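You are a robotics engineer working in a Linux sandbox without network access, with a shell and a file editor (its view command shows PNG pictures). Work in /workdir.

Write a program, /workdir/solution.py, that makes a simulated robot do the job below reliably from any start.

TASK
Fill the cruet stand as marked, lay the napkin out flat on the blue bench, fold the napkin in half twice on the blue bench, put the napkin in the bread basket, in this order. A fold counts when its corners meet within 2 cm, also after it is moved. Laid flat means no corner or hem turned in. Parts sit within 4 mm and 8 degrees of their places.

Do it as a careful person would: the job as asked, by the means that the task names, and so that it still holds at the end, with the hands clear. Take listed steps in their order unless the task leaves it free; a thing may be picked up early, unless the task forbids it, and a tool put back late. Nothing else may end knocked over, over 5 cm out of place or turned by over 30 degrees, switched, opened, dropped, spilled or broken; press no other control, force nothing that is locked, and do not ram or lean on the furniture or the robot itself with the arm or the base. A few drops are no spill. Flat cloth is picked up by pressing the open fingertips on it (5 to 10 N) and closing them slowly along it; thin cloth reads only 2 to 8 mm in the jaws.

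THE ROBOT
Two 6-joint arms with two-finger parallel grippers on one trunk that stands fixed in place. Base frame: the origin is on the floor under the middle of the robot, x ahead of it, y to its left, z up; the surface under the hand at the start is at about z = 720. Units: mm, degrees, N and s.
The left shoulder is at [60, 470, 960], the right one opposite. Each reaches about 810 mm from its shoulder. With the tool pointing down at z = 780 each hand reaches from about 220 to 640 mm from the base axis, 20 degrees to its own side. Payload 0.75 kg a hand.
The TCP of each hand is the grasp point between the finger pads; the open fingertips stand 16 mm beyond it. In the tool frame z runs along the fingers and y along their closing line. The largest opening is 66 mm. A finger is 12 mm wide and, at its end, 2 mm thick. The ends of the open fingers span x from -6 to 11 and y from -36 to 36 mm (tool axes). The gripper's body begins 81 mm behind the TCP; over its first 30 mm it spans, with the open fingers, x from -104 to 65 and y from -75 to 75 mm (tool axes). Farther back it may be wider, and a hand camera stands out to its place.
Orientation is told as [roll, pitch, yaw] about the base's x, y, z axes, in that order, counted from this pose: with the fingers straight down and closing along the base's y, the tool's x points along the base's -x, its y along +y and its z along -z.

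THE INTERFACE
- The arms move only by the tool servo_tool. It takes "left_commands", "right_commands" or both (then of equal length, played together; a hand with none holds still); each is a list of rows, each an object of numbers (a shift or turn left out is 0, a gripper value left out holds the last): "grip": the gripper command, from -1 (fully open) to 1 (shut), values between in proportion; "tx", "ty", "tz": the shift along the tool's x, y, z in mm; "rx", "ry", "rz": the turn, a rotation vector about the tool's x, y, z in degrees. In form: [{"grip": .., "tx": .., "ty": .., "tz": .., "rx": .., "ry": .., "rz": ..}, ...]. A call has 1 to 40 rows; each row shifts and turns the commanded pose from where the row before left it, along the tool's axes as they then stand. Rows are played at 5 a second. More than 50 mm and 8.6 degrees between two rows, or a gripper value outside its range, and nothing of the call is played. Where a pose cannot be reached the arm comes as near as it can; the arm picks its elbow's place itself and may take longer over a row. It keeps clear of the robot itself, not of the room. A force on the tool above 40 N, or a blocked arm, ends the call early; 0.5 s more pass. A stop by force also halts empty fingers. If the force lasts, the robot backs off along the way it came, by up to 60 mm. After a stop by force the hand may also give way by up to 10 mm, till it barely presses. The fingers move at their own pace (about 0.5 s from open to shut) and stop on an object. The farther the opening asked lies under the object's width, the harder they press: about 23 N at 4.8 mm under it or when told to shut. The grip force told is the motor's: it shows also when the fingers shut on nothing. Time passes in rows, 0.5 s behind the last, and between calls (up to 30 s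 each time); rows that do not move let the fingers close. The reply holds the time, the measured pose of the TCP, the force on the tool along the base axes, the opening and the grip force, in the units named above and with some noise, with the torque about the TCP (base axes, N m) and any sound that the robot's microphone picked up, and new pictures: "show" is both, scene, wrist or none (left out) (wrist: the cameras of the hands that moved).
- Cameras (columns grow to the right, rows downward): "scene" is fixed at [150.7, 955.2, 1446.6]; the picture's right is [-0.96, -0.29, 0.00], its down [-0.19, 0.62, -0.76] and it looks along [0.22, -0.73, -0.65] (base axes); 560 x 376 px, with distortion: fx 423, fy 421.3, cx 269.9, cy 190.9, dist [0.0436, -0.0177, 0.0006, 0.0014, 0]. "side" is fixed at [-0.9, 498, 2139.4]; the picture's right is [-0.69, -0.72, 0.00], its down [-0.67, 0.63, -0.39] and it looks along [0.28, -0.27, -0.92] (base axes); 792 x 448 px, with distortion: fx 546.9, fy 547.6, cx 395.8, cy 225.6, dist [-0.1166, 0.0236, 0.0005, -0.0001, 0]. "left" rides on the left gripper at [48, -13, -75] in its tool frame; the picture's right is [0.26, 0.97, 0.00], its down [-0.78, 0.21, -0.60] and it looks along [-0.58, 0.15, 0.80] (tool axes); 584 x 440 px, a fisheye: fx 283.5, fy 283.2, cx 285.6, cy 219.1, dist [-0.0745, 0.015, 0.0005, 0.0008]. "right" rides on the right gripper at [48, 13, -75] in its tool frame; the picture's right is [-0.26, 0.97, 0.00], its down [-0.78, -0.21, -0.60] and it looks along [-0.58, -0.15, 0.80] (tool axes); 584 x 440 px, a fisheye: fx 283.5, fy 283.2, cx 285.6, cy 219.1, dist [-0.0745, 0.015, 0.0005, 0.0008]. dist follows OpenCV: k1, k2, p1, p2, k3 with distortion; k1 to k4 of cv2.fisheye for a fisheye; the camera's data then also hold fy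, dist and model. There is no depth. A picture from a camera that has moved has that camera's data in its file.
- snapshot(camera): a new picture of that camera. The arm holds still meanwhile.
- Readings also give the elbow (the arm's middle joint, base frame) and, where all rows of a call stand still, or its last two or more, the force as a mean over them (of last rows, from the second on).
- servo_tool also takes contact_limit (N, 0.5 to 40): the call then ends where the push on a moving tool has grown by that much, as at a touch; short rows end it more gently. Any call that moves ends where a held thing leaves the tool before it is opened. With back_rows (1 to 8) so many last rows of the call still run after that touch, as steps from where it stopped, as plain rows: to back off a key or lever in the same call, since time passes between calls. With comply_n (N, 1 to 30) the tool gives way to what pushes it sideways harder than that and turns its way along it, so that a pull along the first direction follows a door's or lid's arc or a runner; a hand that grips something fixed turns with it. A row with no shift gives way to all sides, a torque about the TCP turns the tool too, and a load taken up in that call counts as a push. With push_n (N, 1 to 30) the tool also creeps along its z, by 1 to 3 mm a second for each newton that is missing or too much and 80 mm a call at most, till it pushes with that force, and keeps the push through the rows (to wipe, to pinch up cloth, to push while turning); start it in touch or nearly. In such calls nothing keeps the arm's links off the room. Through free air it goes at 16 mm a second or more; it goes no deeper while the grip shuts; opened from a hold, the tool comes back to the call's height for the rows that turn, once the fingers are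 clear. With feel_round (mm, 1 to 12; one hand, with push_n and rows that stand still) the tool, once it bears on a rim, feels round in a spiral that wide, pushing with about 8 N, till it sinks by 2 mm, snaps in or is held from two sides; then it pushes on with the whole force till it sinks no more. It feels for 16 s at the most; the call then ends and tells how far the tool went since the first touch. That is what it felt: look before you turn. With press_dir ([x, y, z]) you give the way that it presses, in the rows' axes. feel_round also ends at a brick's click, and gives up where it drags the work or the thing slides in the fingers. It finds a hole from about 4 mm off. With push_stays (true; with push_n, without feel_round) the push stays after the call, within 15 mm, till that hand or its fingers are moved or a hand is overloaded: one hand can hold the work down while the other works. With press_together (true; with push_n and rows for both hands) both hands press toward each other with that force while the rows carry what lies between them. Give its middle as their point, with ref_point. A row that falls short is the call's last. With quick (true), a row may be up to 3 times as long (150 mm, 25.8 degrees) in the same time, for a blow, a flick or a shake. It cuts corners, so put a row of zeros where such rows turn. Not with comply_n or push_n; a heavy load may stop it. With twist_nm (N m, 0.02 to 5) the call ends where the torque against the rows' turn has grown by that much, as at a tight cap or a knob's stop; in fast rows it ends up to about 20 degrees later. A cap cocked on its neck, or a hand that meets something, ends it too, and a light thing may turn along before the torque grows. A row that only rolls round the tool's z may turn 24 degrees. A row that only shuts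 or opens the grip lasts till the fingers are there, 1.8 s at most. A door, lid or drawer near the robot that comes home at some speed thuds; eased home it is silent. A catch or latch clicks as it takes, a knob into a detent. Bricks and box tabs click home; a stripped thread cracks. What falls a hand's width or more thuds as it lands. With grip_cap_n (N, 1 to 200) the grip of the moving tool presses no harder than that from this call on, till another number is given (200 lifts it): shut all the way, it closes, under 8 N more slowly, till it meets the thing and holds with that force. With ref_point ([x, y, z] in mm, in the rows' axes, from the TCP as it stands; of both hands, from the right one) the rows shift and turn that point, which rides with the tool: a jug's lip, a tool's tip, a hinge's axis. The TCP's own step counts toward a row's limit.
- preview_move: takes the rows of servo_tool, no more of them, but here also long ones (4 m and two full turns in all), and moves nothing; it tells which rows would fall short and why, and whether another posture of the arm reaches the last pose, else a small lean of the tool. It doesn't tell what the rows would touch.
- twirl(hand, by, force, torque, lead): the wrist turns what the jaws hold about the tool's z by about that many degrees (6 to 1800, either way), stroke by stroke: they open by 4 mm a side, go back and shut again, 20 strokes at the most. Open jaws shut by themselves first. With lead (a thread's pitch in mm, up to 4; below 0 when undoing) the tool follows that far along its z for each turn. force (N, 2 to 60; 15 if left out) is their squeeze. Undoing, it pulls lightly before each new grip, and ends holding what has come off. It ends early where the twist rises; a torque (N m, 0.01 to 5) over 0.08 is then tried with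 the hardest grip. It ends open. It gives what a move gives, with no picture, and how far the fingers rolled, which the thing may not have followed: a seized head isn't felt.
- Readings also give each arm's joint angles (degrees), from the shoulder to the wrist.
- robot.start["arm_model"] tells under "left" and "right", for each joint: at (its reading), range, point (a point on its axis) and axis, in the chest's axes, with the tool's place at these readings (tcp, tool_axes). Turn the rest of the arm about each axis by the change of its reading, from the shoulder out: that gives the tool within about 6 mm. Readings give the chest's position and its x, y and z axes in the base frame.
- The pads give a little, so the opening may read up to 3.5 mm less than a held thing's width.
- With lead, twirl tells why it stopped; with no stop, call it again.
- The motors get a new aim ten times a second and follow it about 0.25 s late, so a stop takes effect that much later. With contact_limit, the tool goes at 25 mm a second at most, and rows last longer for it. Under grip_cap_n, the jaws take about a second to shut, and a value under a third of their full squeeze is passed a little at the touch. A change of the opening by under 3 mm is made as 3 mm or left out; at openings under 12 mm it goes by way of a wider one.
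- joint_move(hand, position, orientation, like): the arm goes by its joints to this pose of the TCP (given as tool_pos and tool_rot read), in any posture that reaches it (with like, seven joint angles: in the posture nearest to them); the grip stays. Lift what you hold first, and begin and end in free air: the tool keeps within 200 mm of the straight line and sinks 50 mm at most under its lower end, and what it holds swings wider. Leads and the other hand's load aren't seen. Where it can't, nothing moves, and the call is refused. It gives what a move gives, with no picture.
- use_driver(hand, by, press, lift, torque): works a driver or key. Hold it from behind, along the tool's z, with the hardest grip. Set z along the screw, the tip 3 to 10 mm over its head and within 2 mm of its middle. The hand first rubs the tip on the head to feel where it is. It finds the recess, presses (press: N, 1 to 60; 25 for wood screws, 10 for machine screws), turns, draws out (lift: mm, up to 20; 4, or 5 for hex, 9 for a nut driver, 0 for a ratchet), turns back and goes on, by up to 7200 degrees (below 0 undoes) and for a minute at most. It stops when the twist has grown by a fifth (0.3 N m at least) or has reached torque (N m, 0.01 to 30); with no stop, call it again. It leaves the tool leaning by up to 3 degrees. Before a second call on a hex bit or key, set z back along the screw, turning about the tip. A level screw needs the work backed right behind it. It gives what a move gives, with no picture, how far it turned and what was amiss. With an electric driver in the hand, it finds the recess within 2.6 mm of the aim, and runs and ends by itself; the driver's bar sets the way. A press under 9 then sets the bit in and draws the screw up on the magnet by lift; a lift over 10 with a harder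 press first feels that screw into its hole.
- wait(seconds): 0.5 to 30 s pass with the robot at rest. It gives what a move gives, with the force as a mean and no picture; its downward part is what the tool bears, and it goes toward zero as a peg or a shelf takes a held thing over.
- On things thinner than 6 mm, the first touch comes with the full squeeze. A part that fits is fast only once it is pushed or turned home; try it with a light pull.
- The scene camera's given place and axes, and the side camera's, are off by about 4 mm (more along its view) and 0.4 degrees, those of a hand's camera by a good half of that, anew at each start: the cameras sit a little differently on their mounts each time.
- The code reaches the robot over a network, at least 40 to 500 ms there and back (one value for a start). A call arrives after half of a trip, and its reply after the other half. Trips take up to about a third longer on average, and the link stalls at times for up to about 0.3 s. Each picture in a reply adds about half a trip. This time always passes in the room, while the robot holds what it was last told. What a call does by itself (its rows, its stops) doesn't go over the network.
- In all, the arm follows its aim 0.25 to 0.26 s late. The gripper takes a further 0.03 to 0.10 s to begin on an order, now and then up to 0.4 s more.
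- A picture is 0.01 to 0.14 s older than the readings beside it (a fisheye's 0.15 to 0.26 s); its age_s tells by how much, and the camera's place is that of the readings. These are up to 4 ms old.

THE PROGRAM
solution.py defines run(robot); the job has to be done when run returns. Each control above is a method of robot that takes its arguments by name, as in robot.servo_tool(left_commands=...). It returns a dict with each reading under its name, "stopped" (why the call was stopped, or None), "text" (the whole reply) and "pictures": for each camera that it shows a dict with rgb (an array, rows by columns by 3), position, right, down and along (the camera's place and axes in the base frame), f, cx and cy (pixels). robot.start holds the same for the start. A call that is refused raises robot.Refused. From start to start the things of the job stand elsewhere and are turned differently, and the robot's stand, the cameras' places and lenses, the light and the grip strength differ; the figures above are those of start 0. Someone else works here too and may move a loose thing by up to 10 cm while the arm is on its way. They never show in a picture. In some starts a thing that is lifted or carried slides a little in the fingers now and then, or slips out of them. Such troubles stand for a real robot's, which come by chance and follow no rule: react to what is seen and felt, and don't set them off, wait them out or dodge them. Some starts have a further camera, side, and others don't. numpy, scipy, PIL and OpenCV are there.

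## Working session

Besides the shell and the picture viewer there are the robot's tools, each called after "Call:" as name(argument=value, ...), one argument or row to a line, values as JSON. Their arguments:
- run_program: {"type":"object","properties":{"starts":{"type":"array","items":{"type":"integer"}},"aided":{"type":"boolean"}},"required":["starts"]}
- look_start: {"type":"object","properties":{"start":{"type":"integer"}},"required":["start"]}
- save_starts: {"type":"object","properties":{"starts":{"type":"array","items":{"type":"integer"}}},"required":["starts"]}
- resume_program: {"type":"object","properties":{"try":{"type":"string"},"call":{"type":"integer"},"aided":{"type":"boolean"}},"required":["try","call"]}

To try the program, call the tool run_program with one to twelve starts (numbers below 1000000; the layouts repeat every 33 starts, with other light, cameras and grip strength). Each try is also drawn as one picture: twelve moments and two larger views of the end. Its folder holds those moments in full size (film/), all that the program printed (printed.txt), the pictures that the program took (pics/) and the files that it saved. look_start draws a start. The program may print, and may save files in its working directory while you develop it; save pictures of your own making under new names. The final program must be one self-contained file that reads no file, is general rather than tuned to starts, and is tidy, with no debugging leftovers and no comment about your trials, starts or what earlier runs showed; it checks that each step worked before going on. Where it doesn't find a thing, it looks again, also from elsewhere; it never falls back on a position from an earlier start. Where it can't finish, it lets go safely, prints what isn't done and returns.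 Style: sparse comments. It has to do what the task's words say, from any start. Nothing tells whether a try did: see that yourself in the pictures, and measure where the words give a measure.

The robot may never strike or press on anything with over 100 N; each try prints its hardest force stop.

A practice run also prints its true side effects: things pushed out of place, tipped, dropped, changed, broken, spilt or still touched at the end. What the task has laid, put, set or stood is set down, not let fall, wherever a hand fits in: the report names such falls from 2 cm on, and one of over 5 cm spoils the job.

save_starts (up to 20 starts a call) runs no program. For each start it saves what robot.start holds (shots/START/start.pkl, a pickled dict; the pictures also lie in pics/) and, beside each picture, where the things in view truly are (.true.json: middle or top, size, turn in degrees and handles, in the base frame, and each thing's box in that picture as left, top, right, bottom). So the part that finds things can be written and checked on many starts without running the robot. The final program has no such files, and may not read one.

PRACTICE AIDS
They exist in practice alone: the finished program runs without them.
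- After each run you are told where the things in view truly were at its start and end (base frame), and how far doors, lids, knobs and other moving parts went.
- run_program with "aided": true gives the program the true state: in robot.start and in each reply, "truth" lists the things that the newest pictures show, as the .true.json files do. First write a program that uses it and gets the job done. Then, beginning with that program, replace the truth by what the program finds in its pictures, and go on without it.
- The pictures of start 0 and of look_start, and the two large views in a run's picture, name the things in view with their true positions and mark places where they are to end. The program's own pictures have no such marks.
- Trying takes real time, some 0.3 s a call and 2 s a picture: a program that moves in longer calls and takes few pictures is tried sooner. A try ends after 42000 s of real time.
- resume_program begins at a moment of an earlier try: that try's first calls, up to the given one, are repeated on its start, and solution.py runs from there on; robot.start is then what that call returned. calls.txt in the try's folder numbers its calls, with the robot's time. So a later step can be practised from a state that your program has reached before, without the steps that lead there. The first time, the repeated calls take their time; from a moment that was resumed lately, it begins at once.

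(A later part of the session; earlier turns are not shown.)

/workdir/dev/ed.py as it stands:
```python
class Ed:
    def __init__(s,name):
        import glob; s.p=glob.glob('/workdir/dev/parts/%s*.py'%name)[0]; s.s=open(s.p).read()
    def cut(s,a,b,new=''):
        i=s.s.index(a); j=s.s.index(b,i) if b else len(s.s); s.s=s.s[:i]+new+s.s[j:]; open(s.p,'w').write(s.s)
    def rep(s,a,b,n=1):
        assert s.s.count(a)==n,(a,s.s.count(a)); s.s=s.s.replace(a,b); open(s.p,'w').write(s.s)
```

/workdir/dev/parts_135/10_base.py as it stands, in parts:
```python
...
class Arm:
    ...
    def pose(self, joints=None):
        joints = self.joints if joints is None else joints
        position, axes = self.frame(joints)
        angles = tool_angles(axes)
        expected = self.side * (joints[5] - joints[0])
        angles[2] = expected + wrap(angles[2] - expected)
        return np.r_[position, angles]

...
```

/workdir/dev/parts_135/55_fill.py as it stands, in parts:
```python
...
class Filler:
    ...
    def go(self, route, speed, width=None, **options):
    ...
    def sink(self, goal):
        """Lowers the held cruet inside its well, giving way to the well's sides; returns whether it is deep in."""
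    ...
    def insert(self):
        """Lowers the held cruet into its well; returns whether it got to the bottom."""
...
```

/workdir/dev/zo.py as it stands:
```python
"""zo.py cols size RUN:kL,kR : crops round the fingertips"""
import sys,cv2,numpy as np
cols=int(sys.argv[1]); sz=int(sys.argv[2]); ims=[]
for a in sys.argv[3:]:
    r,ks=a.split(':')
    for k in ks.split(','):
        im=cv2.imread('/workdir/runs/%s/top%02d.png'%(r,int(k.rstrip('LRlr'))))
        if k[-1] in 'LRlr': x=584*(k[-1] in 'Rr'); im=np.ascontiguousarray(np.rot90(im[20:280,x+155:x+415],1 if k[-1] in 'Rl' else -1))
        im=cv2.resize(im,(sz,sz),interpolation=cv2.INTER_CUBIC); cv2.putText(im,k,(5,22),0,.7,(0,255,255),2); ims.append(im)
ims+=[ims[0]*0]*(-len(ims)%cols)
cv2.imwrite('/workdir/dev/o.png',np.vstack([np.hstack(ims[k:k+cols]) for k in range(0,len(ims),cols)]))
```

View /workdir/runs/135_start44/film.png

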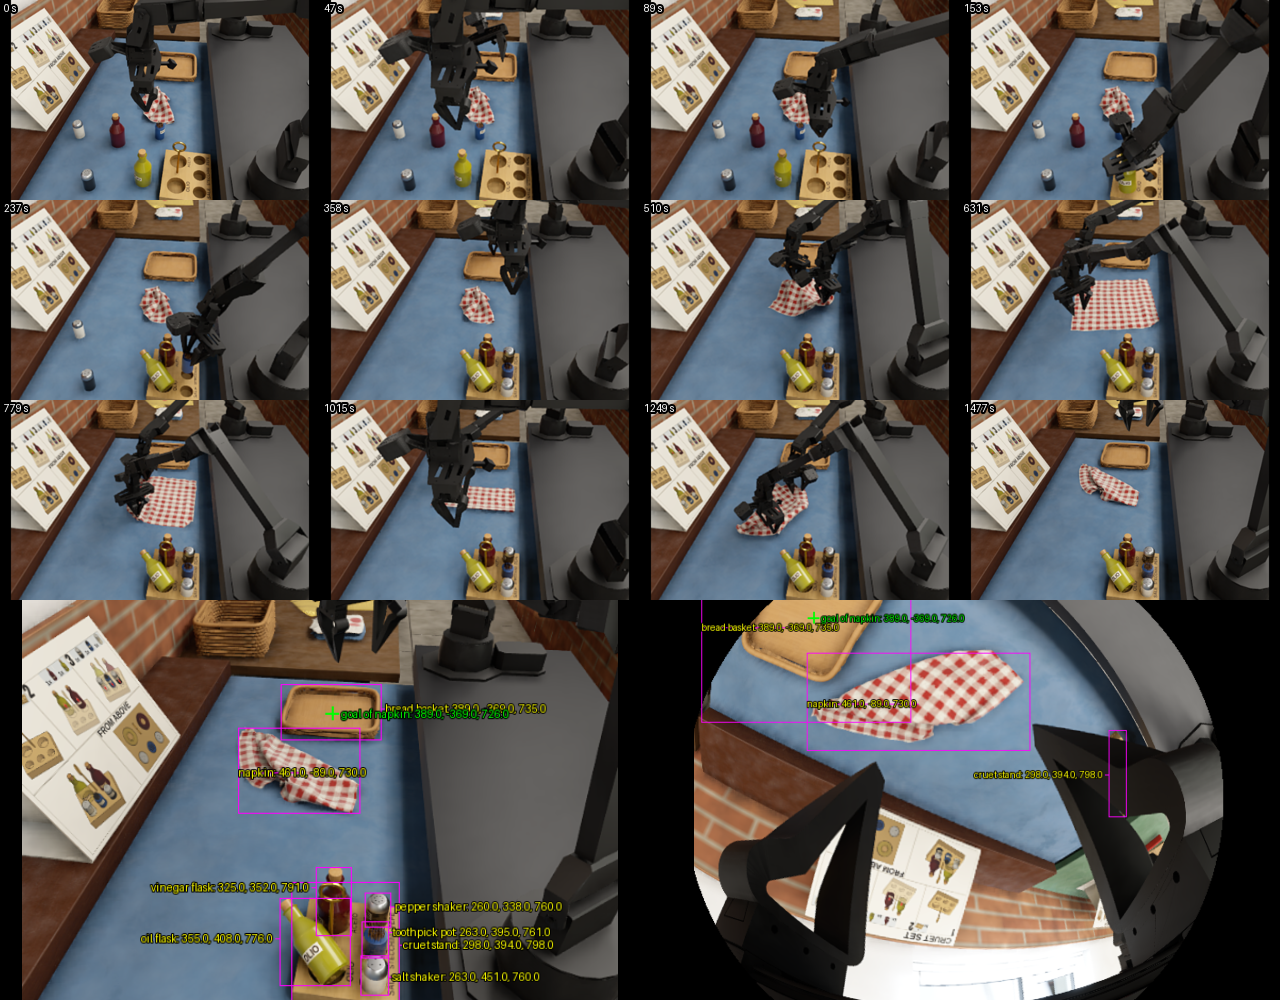

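```bash
cd /workdir; sed -n '1,/SEATED/p' runs/135_start44/out.txt | sed 's/\(left\|right\) joints allow.*//' | cut -c1-170 | head -48; sed -n 1,330p dev/parts/55_fill.py
```

```text
OFF right 40.2 [299.2 137.4 979.5   0.  -41.1  96.3] [ 3.4 -4.6 -5.6 -0.3  0.9  0.1] 29 
draw 3.0 [24.2  0. ]
plan oil flask 8.5 [399.3 413.4 782.    0.  -20.  -89.5]
check oil flask [-1.  -1.5  0. ]
hover [0.1 0.  0. ] [0. 0.] 0.9318181818181818
width 49.0 [-1.4 -0.5 -0.8 -0.4 -0.2  0.9]
held 0.17161105977914434
place 12.8 [326.9 436.7 789.2   0.  -20.  -57.2]
slide 0.0 0.84
aim 119 0.95
   well [-0.6  1.   0.9]
aim 105 0.83
   well [-0.3  0.9  0.6]
off [1.2 0.3 6. ]
aim 103 0.83
   well [-0.5  0.9  0.8]
off [ 0.4 -0.2  4.5]
in [ 1.1 -0.6  3.9  0.5 -0.3  0.2]
aim 105 0.81
   well [-0.5  1.1  0.8]
off [ 1.5 -2.   5.3]
aim 89 0.74
   well [-0.7  1.   0.6]
off [-0.4  0.5  5.7]
in [ 2.3 -3.6  4.8  0.6 -0.6 -0.3]
aim 89 0.75
   well [-0.6  2.   1.1]
off [-2.   0.4  4.6]
aim 95 0.78
   well [-0.9  1.5  1.1]
off [-0.5  0.4  4.5]
in [ 1.6 -1.7  2.8  0.2 -0.3  0.1]
down [ 5.9 -3.2  8.8  0.7 -1.2  0.6]
down [ 2.9 -2.   3.6  0.6 -0.5  0.1]
draw 3.0 [9.8 0. ]
plan vinegar flask 8.5 [505.2 273.5 782.    0.  -20.  -23.8]
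check vinegar flask [-1.6 -0.5  0. ]
hover [0.3 0.7 0. ] [0. 0.] 0.7272727272727273
width 49.0 [-2.   0.4 -1.5 -0.1  0.4  0.2]
held 1.243715649032923
place 11.9 [333.  348.7 788.5   0.  -20.   46.7]
slide 3.0 0.87
aim 136 0.96
   well [-1.   0.4  0.9]
aim 135 0.98
   well [-0.9  0.3  0.5]
off [ 1.1 -0.1  6.1]
aim 134 0.98


# ---------------------------------------------------------------- filling the stand

PITCHES = (-20, -30, -10, -5, 0, -40, 10, -50, 20)
NEUTRAL = np.array([420, 400, 960, 0, 0, 0.0])


class Filler:
    def __init__(self, rig, survey, mover):
        self.rig, self.survey, self.mover, self.room, self.arm = rig, survey, mover, survey.room, rig.left
        self.held = self.foot = self.axis = self.bands = None  # the cruet in the hand, and how it sits there
        self.tried, self.relayed, self.doubted, self.regripped, self.failed, self.righted = [], [], [], [], [], []

    def search(self, views):
        room = self.room
        for shift in (None, 80, 0, 160):
            if shift is not None:
                views = [self.survey.find_stand()] + self.survey.sweep(shift) + self.survey.sweep(-60)
            for cruet in CRUETS:
                if cruet not in room.feet() and views:
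                    self.locate(cruet, views, (170, room.stand[1] - 470), (800, room.stand[1] + 470), shift is not None)
            if len(room.feet()) == len(CRUETS):
                return

    def locate(self, cruet, views, low, high, may_lie=True):
        room = self.room
        room.forget(cruet)
        foot, upright = spot(cruet, views, room, low, high), 0
        if foot is not None:
            room.loose[cruet], upright = foot, pose_scores(cruet, cruet.body, views, foot, UP)
        if may_lie:
            foot, axis, score = spot_lying(cruet, views, room, low, high)
            print("locate", cruet.name, len(views), "upright %.2f lying %.2f" % (upright, score), foot, round(heading(axis)))  # dev
            if score > max(0.35, upright):
                room.loose[cruet], room.lying[cruet] = foot, axis

    def load(self, pose):
        axes = tool_axes(pose[3:])
        return np.vstack(self.held.rings(pose[:3] + axes @ self.foot, axes @ self.axis))

    def clear(self, poses, width, margin):
        return all(in_reach(self.arm, pose, 2) and self.room.clearance(self.arm, pose, width) > margin
                   and (not self.held or self.room.gap(self.load(pose)).min() > margin) for pose in poses)

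    def glide(self, goal, width=None, speed=170):
        """Up, across and down, as low as the things on the way allow."""
        arm = self.arm
        for level in range(int(max(arm.goal[2], goal[2])), 1040, 20) or [max(arm.goal[2], goal[2])]:
            ends = [within_reach(arm, raised(pose, max(0, level - pose[2])), 3) for pose in (arm.goal, goal)]
            steps = int(max(norm(ends[1][:3] - ends[0][:3]) / 25, norm(ends[1][3:] - ends[0][3:]) / 10)) + 2
            if self.clear(np.linspace(*ends, steps), max(arm.width, width or 0), 16):
                break
        self.go(ends[:1], 120)
        self.go([ends[1], goal], speed, width)

    def go(self, route, speed, width=None, **options):
        stopped = self.rig.move({self.arm: route}, speed, width and {self.arm: grip_for(width)}, **options)
        if self.held and self.arm.width < 2 * self.held.radius - 8:
            self.held = None
            for cruet in CRUETS:
                self.room.forget(cruet)
            raise Mishap("a cruet slipped out of the hand")
        if stopped:
            raise Mishap("the left arm was stopped on its way: " + stopped)

    def best_turn(self, pose, pivot, width, rises, without=(), enough=7):
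        """The pose turned about the upright so that it has the most room, and that room."""
        arm, best = self.arm, (-99, pose)
        radial = heading(pose[:2] - arm.shoulder[:2])
        for yaw in sorted(range(-160, 161, 10), key=abs):
            turned = np.r_[(pose[:3] - pivot) @ about_z(radial + yaw - pose[5]).T + pivot, pose[3:5], radial + yaw]
            if best[0] < enough and in_reach(arm, [turned, raised(turned, 70)], 5):
                room = 99
                for rise in rises:
                    if room > best[0]:
                        room = min(room, self.room.clearance(arm, raised(turned, rise), width, without))
                best = max(best, (room, turned), key=lambda entry: entry[0])
        return best

    def grasp_at(self, cruet, foot, pitch):
        return self.best_turn(np.r_[foot + (cruet.wall - 1) * UP, 0, pitch, 0], foot, opening(cruet), (0, 25, 55))

    def release_at(self, cruet, pose, foot):
        return self.best_turn(pose, foot, 2 * cruet.radius + 8, (2, 25, 55), (cruet,), 7 + 6 * self.failed.count(cruet))

    def plan(self, cruet, target):
        """The grasp that leaves the most room both where the cruet stands and at the target, and that room."""
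        best = (-99, None)
        for pitch in np.roll(PITCHES, -self.failed.count(cruet)):
            room, grasp = self.grasp_at(cruet, self.room.loose[cruet], pitch) if best[0] < 6 else (-99, None)
            if room > best[0]:
                pose = np.r_[target + (cruet.wall - 1) * UP, 0, pitch, 0]
                best = max(best, (min(room, self.release_at(cruet, pose, target)[0]), grasp), key=lambda entry: entry[0])
        return best

    def look_at(self, foot, yaw):
        for distance, slant in itertools.product(range(250, 451, 25), (26, 34, 42, 50)):
            pose = viewpoint(self.arm, foot + 30 * UP, yaw, slant, distance)
            if in_reach(self.arm, pose, 6) and self.clear([pose], 66, 25):
                self.glide(pose, 66, 220)
                return self.rig.look(self.arm)
        return self.survey.see(self.arm, self.survey.overview(self.arm, foot))

    def check(self, cruet, yaw):
        """Looks at a cruet and its neighbours from near by; returns the picture if they are where they were thought."""
        room = self.room
        known, same = room.loose[cruet], True
        for turned in (35, -35):
            view = self.look_at(known, yaw + turned)
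            found = confirm(cruet, view, room, known)
            if found is not None:
                break
        print("check", cruet.name, None if found is None else found - known)
        for other, foot in list(room.loose.items()):
            near = other is not cruet and other not in room.lying and norm(foot - known) < 200
            if near and shows(view, room, other) and self.doubted.count(other) < 2:
                feet = at_height(Grid(foot[:2] - 9, foot[:2] + 10, 3).points, BENCH_Z)
                if upright_scores(other, [view], feet).max() < 0.07 and confirm(other, view, room, foot) is None:
                    print("doubt", other.name)
                    self.doubted.append(other)
                    room.forget(other)
                    same = False
        if found is None:
            room.forget(cruet)
            return None
        room.loose[cruet] = found
        return view if same else None

    def refit(self, cruet, views, foot, way):
        """The best fit from several first guesses along a line, or None."""
        foot, share = max((fit_cruet(cruet, views, foot + shift * way, (8, 6, 4, 3)) for shift in (0, -4, 4, -9, 9)),
                          key=lambda fit: fit[1] - 0.012 * norm(fit[0] - foot))
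        return foot if share > 0.55 else None

    def pick(self, cruet, grasp):
        rig, arm, room = self.rig, self.arm, self.room
        planned = room.loose[cruet]
        view = self.check(cruet, grasp[5])
        if view is None:
            return False
        way, above = at_height(toward(grasp[5]), 0), cruet.height - cruet.wall + 28
        self.glide(raised(grasp + np.r_[room.loose[cruet] - planned, 0, 0, 0], above), opening(cruet))
        rig.settle([arm], 2, 2)
        close = rig.look(arm)
        known = room.forget(cruet)
        pixels = close.project(known + np.array([[0, 0, 20], [0, 0, cruet.wall - 10]]) - 0.9 * cruet.radius * way)
        foot = self.refit(cruet, [view, close], known, way)
        print("hover", None if foot is None else foot - known, sample(likeness(close, BLUE), pixels), fit_cruet(cruet, [close], known)[1])
        self.debug("hover", close)
        if foot is None or fit_cruet(cruet, [close], foot)[1] < 0.3:
            return False
        grasp = grasp + np.r_[foot - planned, 0, 0, 0]
        self.go([raised(grasp, above - 10), grasp], 70)
        rig.settle([arm], 1.5, 3)
        rig.set_grip({arm: 1}, 5)
        print("width", arm.width, arm.pose() - grasp)
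        if not -5 < arm.width - 2 * cruet.radius < 2:
            self.let_go(66, 90)
            return False
        view = rig.look(arm)
        position, axes = view.tool
        foot = at_height(foot - axes[:, 1] * (axes[:, 1] @ (foot - position)), BENCH_Z)
        fitted = self.refit(cruet, [view], foot, way)
        print("held", None if fitted is None else (fitted - foot) @ way)
        foot = foot if fitted is None else foot + way * (way @ (fitted - foot))
        self.held, self.foot, self.axis = cruet, axes.T @ (foot - position), axes.T @ UP
        self.bands = bands(cruet, view, foot, UP)
        self.debug("grasp", view)
        self.go([raised(arm.goal, 15)], 50)
        return True

    def has_slid(self, view):
        """Follows a small slide of the held cruet; tells of a larger one."""
        position, axes = view.tool
        shift, agreement = band_shift(self.bands, bands(self.held, view, position + axes @ self.foot, axes @ self.axis))
        print("slide", shift, round(agreement, 2))
        if agreement > 0.4 and abs(shift) <= 5:
            self.foot = self.foot - shift * self.axis * (abs(shift) > 1)
            return False
        self.regripped.append(self.held)
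        return self.regripped.count(self.held) <= 2

    def let_go(self, width, rise):
        self.held = None
        self.rig.set_grip({self.arm: grip_for(width)}, 4)
        self.go([within_reach(self.arm, raised(self.arm.goal, rise), 2)], 70)

    def over(self, foot, pose):
        """The pose, shifted so that the held cruet's foot is at a place."""
        return np.r_[foot - tool_axes(pose[3:]) @ self.foot, pose[3:]]

    def aim(self, view):
        """Where the hand's camera sees the middle of the well, or None."""
        self.debug("aim", view)
        hidden = self.room.hidden(view, 4)
        for rings in self.load(self.arm.pose()).reshape(-1, 24, 3):
            paint_hull(hidden, view, rings + 2.5 * unit(rings - rings.mean(0)))
        sighting = Sighting(view, self.room.stand, hidden, (12, 8, 5, 3, 2, 2))
        print("aim", sighting.count, round(sighting.share, 2))
        if not sighting.sure(30):
            return None
        ray = view.axes @ sighting.axes.T @ (self.held.well - sighting.position)
        depth = STAND_TOP - view.position[2]
        print("   well", view.position + ray - on_stand(self.room.stand, self.held.well))
        return view.position + ray * np.clip(ray[2], depth - 2.5, depth + 2.5) / ray[2]

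    def sink(self, goal):
        """Lowers the held cruet inside its well, giving way to the well's sides; returns whether it is deep in."""
        for _ in range(3):
            self.go([goal], 30, pressing=True)
            off = self.arm.pose() - goal
            print("down", off)
            if off[2] < 4:
                break
            goal = goal + np.r_[off[:2], 0, 0, 0, 0]
        return off[2] < 9

    def insert(self):
        """Lowers the held cruet into its well; returns whether it got to the bottom."""
        rig, arm, cruet = self.rig, self.arm, self.held
        seat = self.room.seat(cruet)
        room, pose = self.release_at(cruet, self.over(seat, arm.goal), seat)
        print("place", round(room, 1), pose)
        if room < -1:
            return False
        self.glide(raised(pose, 42), speed=150)
        rig.settle([arm], 1.5, 2)
        view = rig.look(arm)
        well = None if self.has_slid(view) else self.aim(view)
        for nudge in ([0, 0], [-2, 0], [2, 0]) if well is not None else ():
            self.go([self.over(well + 5 * UP, pose)], 50)
            for _ in range(2):
                rig.settle([arm], 0.6, 4)
                seen = self.aim(rig.look(arm))
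                well = well if seen is None else seen
                mouth = well + about_z(pose[5])[:, :2] @ nudge
                print("off", (arm.pose() - self.over(mouth, pose))[:3])
                if norm((arm.pose() - self.over(mouth, pose))[:2]) < 0.8:
                    break
                self.go([self.over(mouth + 5 * UP, pose)], 50)
            goal = self.over(mouth - 6 * UP, pose)
            self.go([goal], 25, pressing=True)
            print("in", arm.pose() - goal)
            if arm.pose()[2] < goal[2] + 3.5 and self.sink(raised(goal, 7 - STAND_TOP + WELL_FLOOR)):
                self.let_go(2 * cruet.radius + 9, cruet.height - cruet.wall + 30)
                return True
        self.go([raised(arm.goal, pose[2] + 48 - arm.goal[2])], 50)
        return False

    def free_spot(self):
        """A place on the bench with room all round, in easy reach."""
        feet = at_height(Grid((300, 100), (560, 640), 20).points, BENCH_Z).reshape(-1, 3)
        feet = feet[feet[:, 1] > self.room.basket[1] + 490]
        feet = feet[feet[:, 1] < self.room.basket[1] + 760]
        costs = 0.15 * np.abs(norm(feet - self.arm.shoulder) - 480) - np.minimum(self.room.gap(feet + 10 * UP), 120)
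        return feet[np.argmin(costs)]

    def lower(self, pose):
        """Lowers the held cruet till it bears on the bench, and lets go."""
        cruet = self.held
        self.rig.settle([self.arm], 1.5, 2)
        for height in range(24, -17, -5):
            self.go([raised(pose, height)], 30, pressing=True)
            if self.arm.pose()[2] > pose[2] + height + 4.5:
                break
        print("set down at", height)
        self.let_go(opening(cruet), cruet.height - cruet.wall + 30)

    def set_down(self):
        cruet, foot = self.held, self.free_spot()
        pose = self.release_at(cruet, self.over(foot, self.arm.goal), foot)[1]
        self.glide(raised(pose, 30), speed=150)
        self.lower(pose)
        self.room.loose[cruet] = foot

    def swing(self, goal, width=None):
        """Up, across by the joints, and down: the way for a hand that leans far over."""
        arm, best = self.arm, (-99, None)
        for rise in range(0, 241, 40):
            level = min(arm.goal[2], goal[2]) + rise
            ends = [within_reach(arm, raised(pose, max(0, level - pose[2])), 4) for pose in (arm.goal, goal)]
            first, last = (arm.posture(pose)[0] for pose in ends)
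            poses = [arm.pose(q) for q in np.linspace(first, last, int(norm(last - first) / 4) + 2)]
            gaps = [self.room.clearance(arm, pose, 66) for pose in poses[::2]]
            gaps += [tip_of(pose)[2] - BENCH_Z for pose in poses]
            for points in map(self.load, poses if self.held else ()):
                gaps += [self.room.gap(points).min(), points[:, 2].min() - BENCH_Z]
            best = max(best, (min(gaps), poses), key=lambda entry: entry[0])
            if best[0] > 18:
                break
        print("swing", rise, round(best[0]), len(best[1]))  # dev
        self.go(best[1][:1], 120)
        self.go(best[1][1:] + [goal], 200, width)

    def across(self, cruet, foot, axis, lean):
        """The grasps across a lying cruet, leaning toward its cap, with the room they have."""
        middle = at_height(foot + (cruet.wall - 8) * axis, BENCH_Z + max(cruet.radius, 23))
        radial = heading(middle - self.arm.shoulder)
        for sign in (1, -1):
            pose = np.r_[middle, 0, sign * lean, radial + wrap(heading(sign * axis) - radial)]
            poses = [raised(pose, rise) for rise in (0, 25, 55)]
            if in_reach(self.arm, poses, 4):
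                yield min(self.room.clearance(self.arm, pose, opening(cruet)) for pose in poses), pose

    def plan_lift(self, cruet):
        """A grasp and a release that stand a lying cruet up, or else lay it where that can be done."""
        room, place, plans = self.room, self.free_spot(), []
        radial = heading(place - self.arm.shoulder)
        for lean in (45, 40, 35, 20, 0, -20, -35):
            for space, grasp in self.across(cruet, room.loose[cruet], room.lying[cruet], lean):
                if lean > 30:
                    pose = np.r_[place + (cruet.wall - 8) * UP, 0, grasp[4] - 90 * np.sign(grasp[4]), 0]
                    releases = [self.release_at(cruet, pose, place)]
                else:
                    axes = at_height(toward(radial + np.array([100, -100])).T, 0)
                    releases = [entry for axis in axes for entry in self.across(cruet, place - 40 * axis, axis, lean)
                                if np.sign(toward(entry[1][5]) @ axis[:2]) == np.sign(toward(grasp[5]) @ room.lying[cruet][:2])]
                plans += [(min(space, spare, 5) - 3 * (lean < 30), grasp, release, lean > 30) for spare, release in releases]
        return max(plans, key=lambda plan: plan[0], default=(-99,))

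    def roll(self, cruet):
        """Rolls a lying cruet toward the open bench, with the shut fingertips behind it or else on its top."""
        arm, room, radius, axis = self.arm, self.room, cruet.radius, self.room.lying[cruet]
        middle = room.loose[cruet] + cruet.wall / 2 * axis
        worth = lambda point: min(room.gap(point, (cruet,)), 50) - 0.15 * abs(norm(point - arm.shoulder) - 500)
        way = max(np.cross(UP, axis), np.cross(axis, UP), key=lambda way: worth(middle + 50 * way))
        radial = heading(middle - arm.shoulder)
        yaw = radial + wrap(2 * (heading(axis) - radial)) / 2
        for on_top, lean, flip in itertools.product((False, True), (0, 12, -12, 24, -24, 36, -36), (0, 180)):
```

```bash
cd /workdir; sed -n 352,470p dev/parts/55_fill.py; ls runs/135_start44/pics | grep left.png | sed -n 1,40p | tr '\n' ' '; grep -n "def pose_scores" -A22 dev/parts/40_things.py; grep -n "def upright_scores" -A8 dev/parts/40_things.py
```

```text
        views = [self.look_at(middle, heading(middle - arm.shoulder) + turned) for turned in (55, -55)]
        self.locate(cruet, views, middle[:2] - 90, middle[:2] + 90)
        if cruet not in room.lying:
            return
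        space, *plan = self.plan_lift(cruet)
        print("lift", cruet.name, round(space, 1), plan)  # dev
        if space < -2:
            self.roll(cruet)
            return
        grasp, release, upright = plan
        self.swing(raised(grasp, 55), opening(cruet))
        self.go([raised(grasp, 25)], 70)
        rig.settle([arm], 1.5, 3)
        self.go([grasp], 40)
        rig.settle([arm], 1.5, 3)
        rig.set_grip({arm: 1}, 5)
        print("width", arm.width, arm.pose() - grasp)  # dev
        position, axes = arm.frame()
        axis, foot = room.lying[cruet], room.forget(cruet)
        if -5 < arm.width - 2 * cruet.radius < 2:
            self.held, self.foot, self.axis = cruet, axes.T @ (foot - position) * [1, 0, 1], axes.T @ axis
            self.go([raised(grasp, 40)], 50)
            self.swing(raised(release, 30))
            self.lower(release)
            axes = tool_axes(release[3:])
            room.loose[cruet] = at_height(release[:3] + axes @ self.foot, BENCH_Z + cruet.radius * (not upright))
            if not upright:
                room.lying[cruet] = unit(at_height(axes @ self.axis, 0))
        else:
            self.let_go(66, 60)
        self.swing(NEUTRAL)

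    def make_way(self):
        """Draws the stand out from under the robot's deck, where that leaves the hand no room."""
        lack = max(min(270 + 10 * self.failed.count(cruet), 300) - self.room.seat(cruet)[0]
                   for cruet in CRUETS if cruet not in self.room.seated)
        step = self.mover.free_step(np.array([max(lack, 0), 0]))
        if step[0] > 8:
            self.mover.slide_stand(step)

    def next_move(self):
        """The cruet to take next, its grasp, and whether it can go straight to its well."""
        room, plans = self.room, []
        for cruet in sorted(CRUETS, key=lambda cruet: self.tried.count(cruet) // 3):
            if cruet in room.loose and cruet not in room.lying and self.tried.count(cruet) < 9:
                space, grasp = self.plan(cruet, room.seat(cruet))
                print("plan", cruet.name, round(space, 1), grasp)
                if space > 3.5:
                    return cruet, grasp, True
                spare, other = self.plan(cruet, self.free_spot())
                if spare > 3.5 and norm(room.loose[cruet] - self.free_spot()) > 60 and cruet not in self.relayed:
                    return cruet, other, False
                plans += [(space, cruet, grasp)] if space > -1 else []
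        return (*max(plans, key=lambda plan: plan[0])[1:], True) if plans else (None, None, False)

    def recover(self):
        """Frees the hand after a move that went wrong."""
        if self.held:
            self.go([within_reach(self.arm, raised(self.arm.goal, 30), 2)], 50)
            self.set_down()
        else:
            self.let_go(min(66, self.arm.width + 40), 40)

    def move_cruet(self, cruet, grasp, direct):
        self.tried.append(cruet)
        if self.pick(cruet, grasp):
            if direct and self.insert():
                self.room.seated.append(cruet)
            else:
                (self.failed if direct else self.relayed).append(cruet)
                self.set_down()
                self.survey.find_stand()

    def inspect(self):
        """Strikes off the cruets whose wells are seen to be empty."""
        view, room = self.survey.find_stand(), self.room
        for cruet in CRUETS:
            shoulder = view.project(room.seat(cruet) + (cruet.wall - 10) * UP + 0.75 * cruet.radius * circle(24))
            wood = np.minimum(likeness(view, WOOD), 1 - likeness(view, cruet.lit))
            print("inspect", cruet.name, sample(wood, shoulder).mean().round(2))  # dev
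            if sample(wood, shoulder).mean() > 0.65:
                room.seated.remove(cruet)

    def fill(self, views):
        room = self.room
        self.search(views)
        for _ in range(45):
            try:
                if len(room.feet()) < len(CRUETS):
                    self.search([])
                self.make_way()
                fallen = min(room.lying, key=self.righted.count, default=None)
                cruet, *plan = [None] if fallen and self.righted.count(fallen) < 2 else self.next_move()
                if cruet:
                    self.move_cruet(cruet, *plan)
                elif fallen and self.righted.count(fallen) < 10:
                    self.stand_up(fallen)
                else:
                    break
                if len(room.seated) == len(CRUETS):
                    self.inspect()
            except Mishap as mishap:
                print("mishap", mishap)
                self.recover()
            if len(room.seated) == len(CRUETS):
                return
        raise Unfinished("not in the cruet stand: " + ", ".join(c.name for c in CRUETS if c not in room.seated))


def opening(cruet):
    return min(66, 2 * cruet.radius + 18)


def shows(view, room, cruet):
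    """Whether nothing known hides the cruet in this picture."""
    pixels = view.project(np.vstack(cruet.rings(room.loose[cruet], more=8)))
    return sample(room.hidden(view, but=cruet), pixels, 1).max() == 0
000_left.png 005_left.png 008_left.png 012_left.png 016_left.png 020_left.png 023_left.png 027_left.png 030_left.png 059_left.png 062_left.png 066_left.png 069_left.png 073_left.png 095_left.png 100_left.png 1020_left.png 1050_left.png 1067_left.png 106_left.png 1072_left.png 1082_left.png 1091_left.png 1119_left.png 112_left.png 120_left.png 128_left.png 133_left.png 142_left.png 145_left.png 151_left.png 156_left.png 174_left.png 178_left.png 184_left.png 191_left.png 198_left.png 204_left.png 211_left.png 221_left.png 141:def pose_scores(cruet, colour, views, feet, axes):
142-    """For any feet and axes: whether the pictures show the colour on the body and not around it, and a cap."""
143-    heights = np.linspace(4, cruet.height - 18, 5)
144-    levels, total, count = list(zip(heights, cruet.radii(heights))), 0, 0
145-    for view in views:
146-        eye = unit(view.position - feet)
147-        side, slant = unit(np.cross(axes, eye)), np.abs(np.sum(eye * axes, -1, keepdims=True))
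148-        near, ahead = np.cross(side, axes), np.cross(eye, side)
149-        at = lambda z, radius, a: feet + z * axes + radius * (a * side + np.sqrt(1 - a * a) * near)
150-        body = [at(z, radius, a) for z, radius in levels for a in (-0.75, 0, 0.75)]
151-        around = [at(z, radius + 4, a) for z, radius in levels[::2] for a in (-1, 1)]
152-        around += [feet - (cruet.radius * slant + 4) * ahead + a * side for a in (-8, 0, 8)]
153-        cap = [at(cruet.height - z, 10, a) for z in (4, 9) for a in (-0.5, 0.5)]
154-        pixels = view.project(np.array(body + around + cap + [feet + cruet.height * axes + (10 * slant + 8) * ahead]))
155-        own, tone = sample(likeness(view, colour), pixels[:24]), sample(tones(view).astype(np.float32), pixels)
156-        unlike = lambda other, scale: np.minimum(norm((tone[24:28] - other) / scale), 1)
157-        capped = np.minimum(unlike(np.median(tone[:15], 0), [0.2, 0.25, 0.5]), unlike(tone[28], [0.2, 0.25, 1.5]))
158-        capped = np.mean(capped * (0.5 + 0.5 * sample(likeness(view, cruet.top[:2] + ((-3, 3),)), pixels[24:28])), 0)
159-        weight = (sample(blind(view), pixels, 1).max(0) == 0) * np.minimum(1, (400 / norm(view.position - feet)) ** 2)
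160-        total += weight * np.maximum(own[:15].mean(0) - own[15:].mean(0), 0) * (0.2 + 0.8 * capped)
161-        count += weight
162-    return total / (count + 0.1 * np.sqrt(len(views)))
163-
63:def upright_scores(cruet, views, feet):
64-    """How well the colours in the pictures agree with the cruet standing at each of these places."""
65-    radius, total, count = cruet.radius, 0, 0
66-    for view in views:
67-        near = unit(at_height(view.position - feet, 0))
68-        side = np.cross(UP, near)
69-        body = [feet + radius * (0.8 * near + a * side) + z * cruet.wall * UP for z in (0.15, 0.7) for a in (-0.6, 0.6)]
70-        around = [feet + (radius + 7) * way + z * UP for way, z in ((side, 25), (-side, 25), (near, 0))]
71-        top = [feet + 5 * way + (cruet.height - 1) * UP for way in (side, -side)]
```

```bash
cd /workdir; ls runs/135_start44/pics | grep left.png | sort -n | sed -n 12,42p | tr '\n' ' '; python3 - <<'E'
import cv2,glob,numpy as np
fs=sorted(glob.glob('runs/135_start44/pics/*_left.png'),key=lambda f:int(f.split('/')[-1].split('_')[0]))
ims=[]
for f in fs[16:32]:
    im=cv2.resize(cv2.imread(f)[:400,60:524],(348,300),interpolation=cv2.INTER_AREA); cv2.putText(im,f.split('/')[-1][:3],(5,22),0,.7,(0,255,255),2); ims.append(im)
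cv2.imwrite('dev/o.png',np.vstack([np.hstack(ims[k:k+4]) for k in range(0,16,4)]))
E
grep -h inspect runs/135_start44/out.txt; grep -h -E "^(in|down) " runs/135_*/out.txt runs/120_*/out.txt | awk '{gsub(/[\[\]]/," "); printf "%s:%s ", $1,$4}'
```

```text
066_left.png 069_left.png 073_left.png 095_left.png 100_left.png 106_left.png 112_left.png 120_left.png 128_left.png 133_left.png 142_left.png 145_left.png 151_left.png 156_left.png 174_left.png 178_left.png 184_left.png 191_left.png 198_left.png 204_left.png 211_left.png 221_left.png 227_left.png 231_left.png 238_left.png 243_left.png 252_left.png 258_left.png 265_left.png 272_left.png 280_left.png inspect oil flask 0.07
inspect vinegar flask 0.21
inspect toothpick pot 0.0
inspect salt shaker 0.25
inspect pepper shaker 0.18
in:0.6 down:0.7 in:1.5 down:1.5 in:-0.8 down:-1. in:-0.4 down:-0.4 in:-0.7 down:-1. in:0. down:-1.1 in:0.5 down:0.8 in:0.5 down:-1.3 in:0.3 down:1. in:-0.9 down:-0.3 in:-0.2 down:-0.4 in:-0.8 down:-1. in:0.8 down:1. in:-1. down:-1.4 in:-0.4 down:0.4 in:3.9 in:4.8 in:2.8 down:8.8 down:3.6 in:0.7 down:0.7 in:-1.3 down:-0.1 in:0.2 down:0.5 in:1.6 down:1.4 in:-1.3 down:-0.8 in:-1.1 down:-1. in:-0. down:0.4 in:-1. down:-1. in:-0.1 down:-0.2 in:1. down:1.1 in:0.2 down:0.1 in:-0.9 down:-0.8 in:0.4 down:0.7 in:0. down:-0.2 in:-0.1 down:0.3 in:1.1 down:0.5 in:-0.9 down:-0.9 in:-0.5 down:1.5 in:-0.2 down:-0.2 in:0.5 down:-0.4 in:0.2 down:0.9 in:4.6 in:1.2 down:1.7 in:0.2 down:1. in:-0.1 down:0. in:0.5 down:1.1 in:0.3 down:0.6 in:0.1 down:0.2 in:0.1 down:0.1 in:5.7 in:0.7 down:1.6 in:0.5 down:0.8 in:5.9 in:5.6 in:5.3 in:-0.8 down:0.2 in:-0.3 down:-0.6 in:-0. down:0.5 in:-1.5 down:-1.9 in:0.7 down:0.1 in:-0.2 down:-0.5 in:-0.6 down:-0. in:-0.1 down:-0.5 in:-0.3 down:0.2 in:0.5 down:0.4 in:0.9 down:-0.3 in:-0. down:-0.5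 in:0.1 down:0.1 in:0.3 down:1.1 
```

View /workdir/dev/o.png

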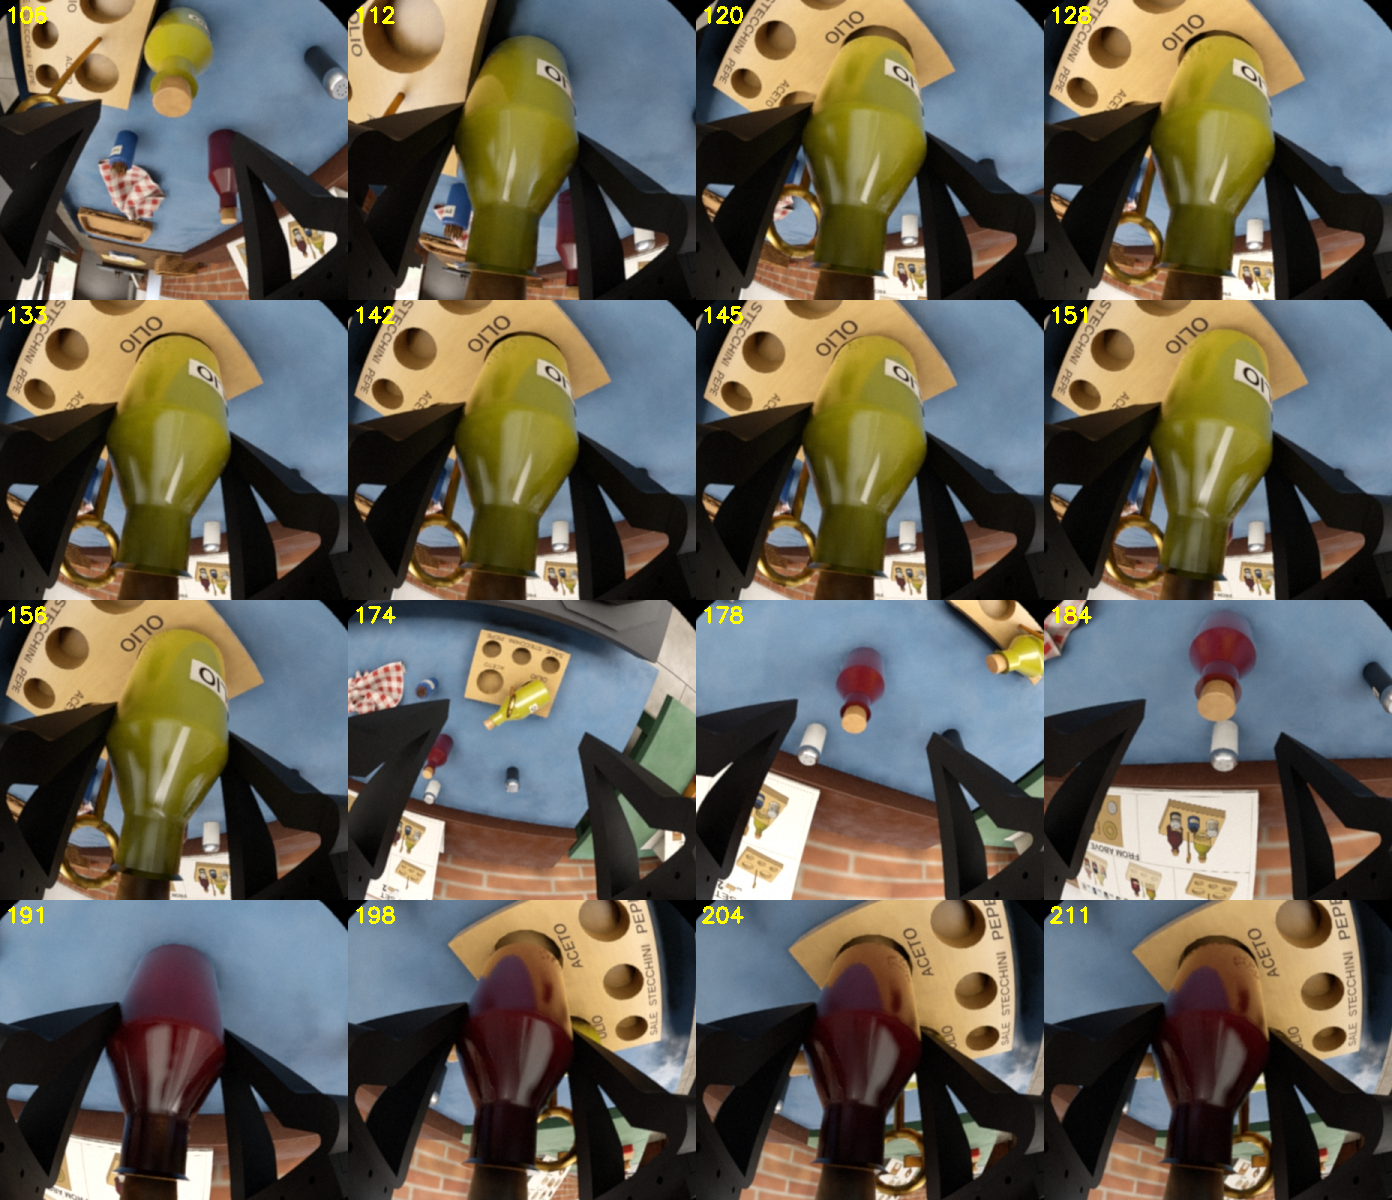

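```bash
cd /workdir/dev; python3 - <<'E'
from ed import Ed
e=Ed('55')
e.cut('''    def sink(self, goal):''','''    def insert(self):''','''    def sink(self, goal):
        """Lowers the held cruet; returns whether it got there without bearing on anything."""
        self.go([goal], 25, pressing=True)
        print("down", self.arm.pose() - goal)
        return self.arm.pose()[2] < goal[2] + 2.5

''')
e.rep('''            self.go([goal], 25, pressing=True)
            print("in", arm.pose() - goal)
            if arm.pose()[2] < goal[2] + 3.5 and self.sink(''','''            if self.sink(goal) and self.sink(''')
E
grep -n "def sink" -B2 -A9 parts/55_fill.py; python3 zo.py 6 266 135_start35:15,16R,17,18R,19,20R 135_start41:18,19R,20R,21,52,53R 135_start60:40,41R,42R,43,45; cd ../runs; for s in 35 41 60; do grep -A3 -E "pic[0-9]+ turned" 135_start$s/out.txt | grep -E "^\[" | cut -c1-210; grep -A5 -E "pic[0-9]+ turned" 135_start$s/out.txt | grep clamp; done
```

```text
206-        return view.position + ray * np.clip(ray[2], depth - 2.5, depth + 2.5) / ray[2]
207-
208:    def sink(self, goal):
209-        """Lowers the held cruet; returns whether it got there without bearing on anything."""
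210-        self.go([goal], 25, pressing=True)
211-        print("down", self.arm.pose() - goal)
212-        return self.arm.pose()[2] < goal[2] + 2.5
213-
214-    def insert(self):
215-        """Lowers the held cruet into its well; returns whether it got to the bottom."""
216-        rig, arm, cruet = self.rig, self.arm, self.held
217-        seat = self.room.seat(cruet)
[-0.2, 0.4, 0.6] [0.3, 0.5, 2.9] [1.8, 1.6, 5.8] [0.9, 1.3, 2.0] [0.5, 0.3, 1.4] [0.3, 0.4, 1.6] [-0.1, -0.0, 2.1] [-0.1, 0.3, 3.7] [0.7, 0.6, 4.5]  847 under [[495, 54, 1], [503, 50, 1], [485, 42, 2], [488, 48
[-0.9, 0.7, 1.6] [-0.1, -0.1, 3.2] [-0.4, 0.4, 3.2] [0.8, 0.7, 2.7] [0.0, 0.6, 2.2] [0.2, 0.3, 1.8] [-0.3, 0.3, 2.7] [0.3, 0.4, 3.4] [0.5, 0.4, 4.1]  886 under [[502, 64, 1], [510, 60, 1], [492, 53, 2], [495, 5
[-0.1, -0.1, 1.1] [0.8, 0.1, 3.4] [0.9, -0.9, 2.9] [0.8, -0.7, 1.8] [0.8, -0.1, 2.2] [1.1, 0.0, 2.6] [1.8, -0.6, 2.8] [1.2, -0.3, 2.9] [1.0, 0.1, 3.6]  928 under [[509, 75, 1], [516, 70, 1], [498, 64, 2], [502,
clamp 0.0 [86.9 24.2 15.3]
 852 pic16 clamped [[495, 54, 1], [503, 50, 1], [485, 42, 2], [488, 48, 1]] 0.27 top 17 gaps [8, 15, 19, 9, 15, 6]
clamp 0.0 [87.4 24.3 16.1]
 892 pic18 clamped [[502, 64, 1], [510, 60, 1], [492, 53, 2], [495, 59, 1]] 0.27 top 17 gaps [8, 14, 19, 8, 15, 6]
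clamp 0.0 [88.7 23.3 15. ]
 934 pic20 clamped [[509, 75, 1], [516, 70, 1], [498, 64, 2], [502, 70, 1]] 0.27 top 16 gaps [8, 15, 19, 8, 14, 7]
[0.4, 1.6, 3.0] [0.8, 1.5, 4.9] [1.2, 0.3, 0.4] [0.5, 0.4, 1.7] [1.3, 1.7, 3.9] [0.1, 0.9, 1.1] [-0.1, 0.7, 1.4] [-0.0, -0.8, 2.6] [0.2, 0.9, 4.9]  848 under [[511, 9, 8], [503, 13, 3], [497, 15, 1], [507, 7, 1
[0.1, -0.7, 1.6] [-1.2, 1.3, 4.7] [-0.9, -0.5, 1.2] [0.3, -0.4, 1.7] [-1.7, -1.0, 1.4] [-0.6, -0.6, 1.1] [-2.3, -1.2, 3.4] [-1.1, -0.7, 4.1] [0.1, -1.6, 3.2] 1608 under [[494, 0, 1], [512, -15, 8], [519, 5, 1],
clamp 2.1 [82.4 22.5 13. ]
 853 pic19 clamped [[511, 9, 8], [503, 13, 3], [497, 15, 1], [507, 7, 1]] 0.25 top 29 gaps [10, 16, 6, 8, 7, 12]
clamp 2.1 [85.1 21.4 13.2]
1612 pic53 clamped [[494, 0, 1], [512, -15, 8], [520, 3, 1], [500, -10, 1]] 0.25 top 23 gaps [24, 26, 20, 11, 14, 23]
[-0.4, 1.4, 3.0] [-1.5, 0.8, 1.5] [-1.6, -0.7, 1.5] [-1.5, -0.4, 3.0] [-2.1, -0.1, 2.4] [-1.2, 0.1, 2.7] [-0.9, 0.2, 2.5] [-0.8, 0.2, 2.6] [-1.2, 0.3, 3.8] 1517 under [[481, 52, 1], [472, 42, 9], [472, 47, 1], 
clamp 2.2 [77.  22.6 14.5]
1522 pic41 clamped [[481, 52, 1], [472, 42, 9], [473, 47, 1], [476, 42, 1]] 0.24 top 27 gaps [15, 9, 9, 11, 8, 5]
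```

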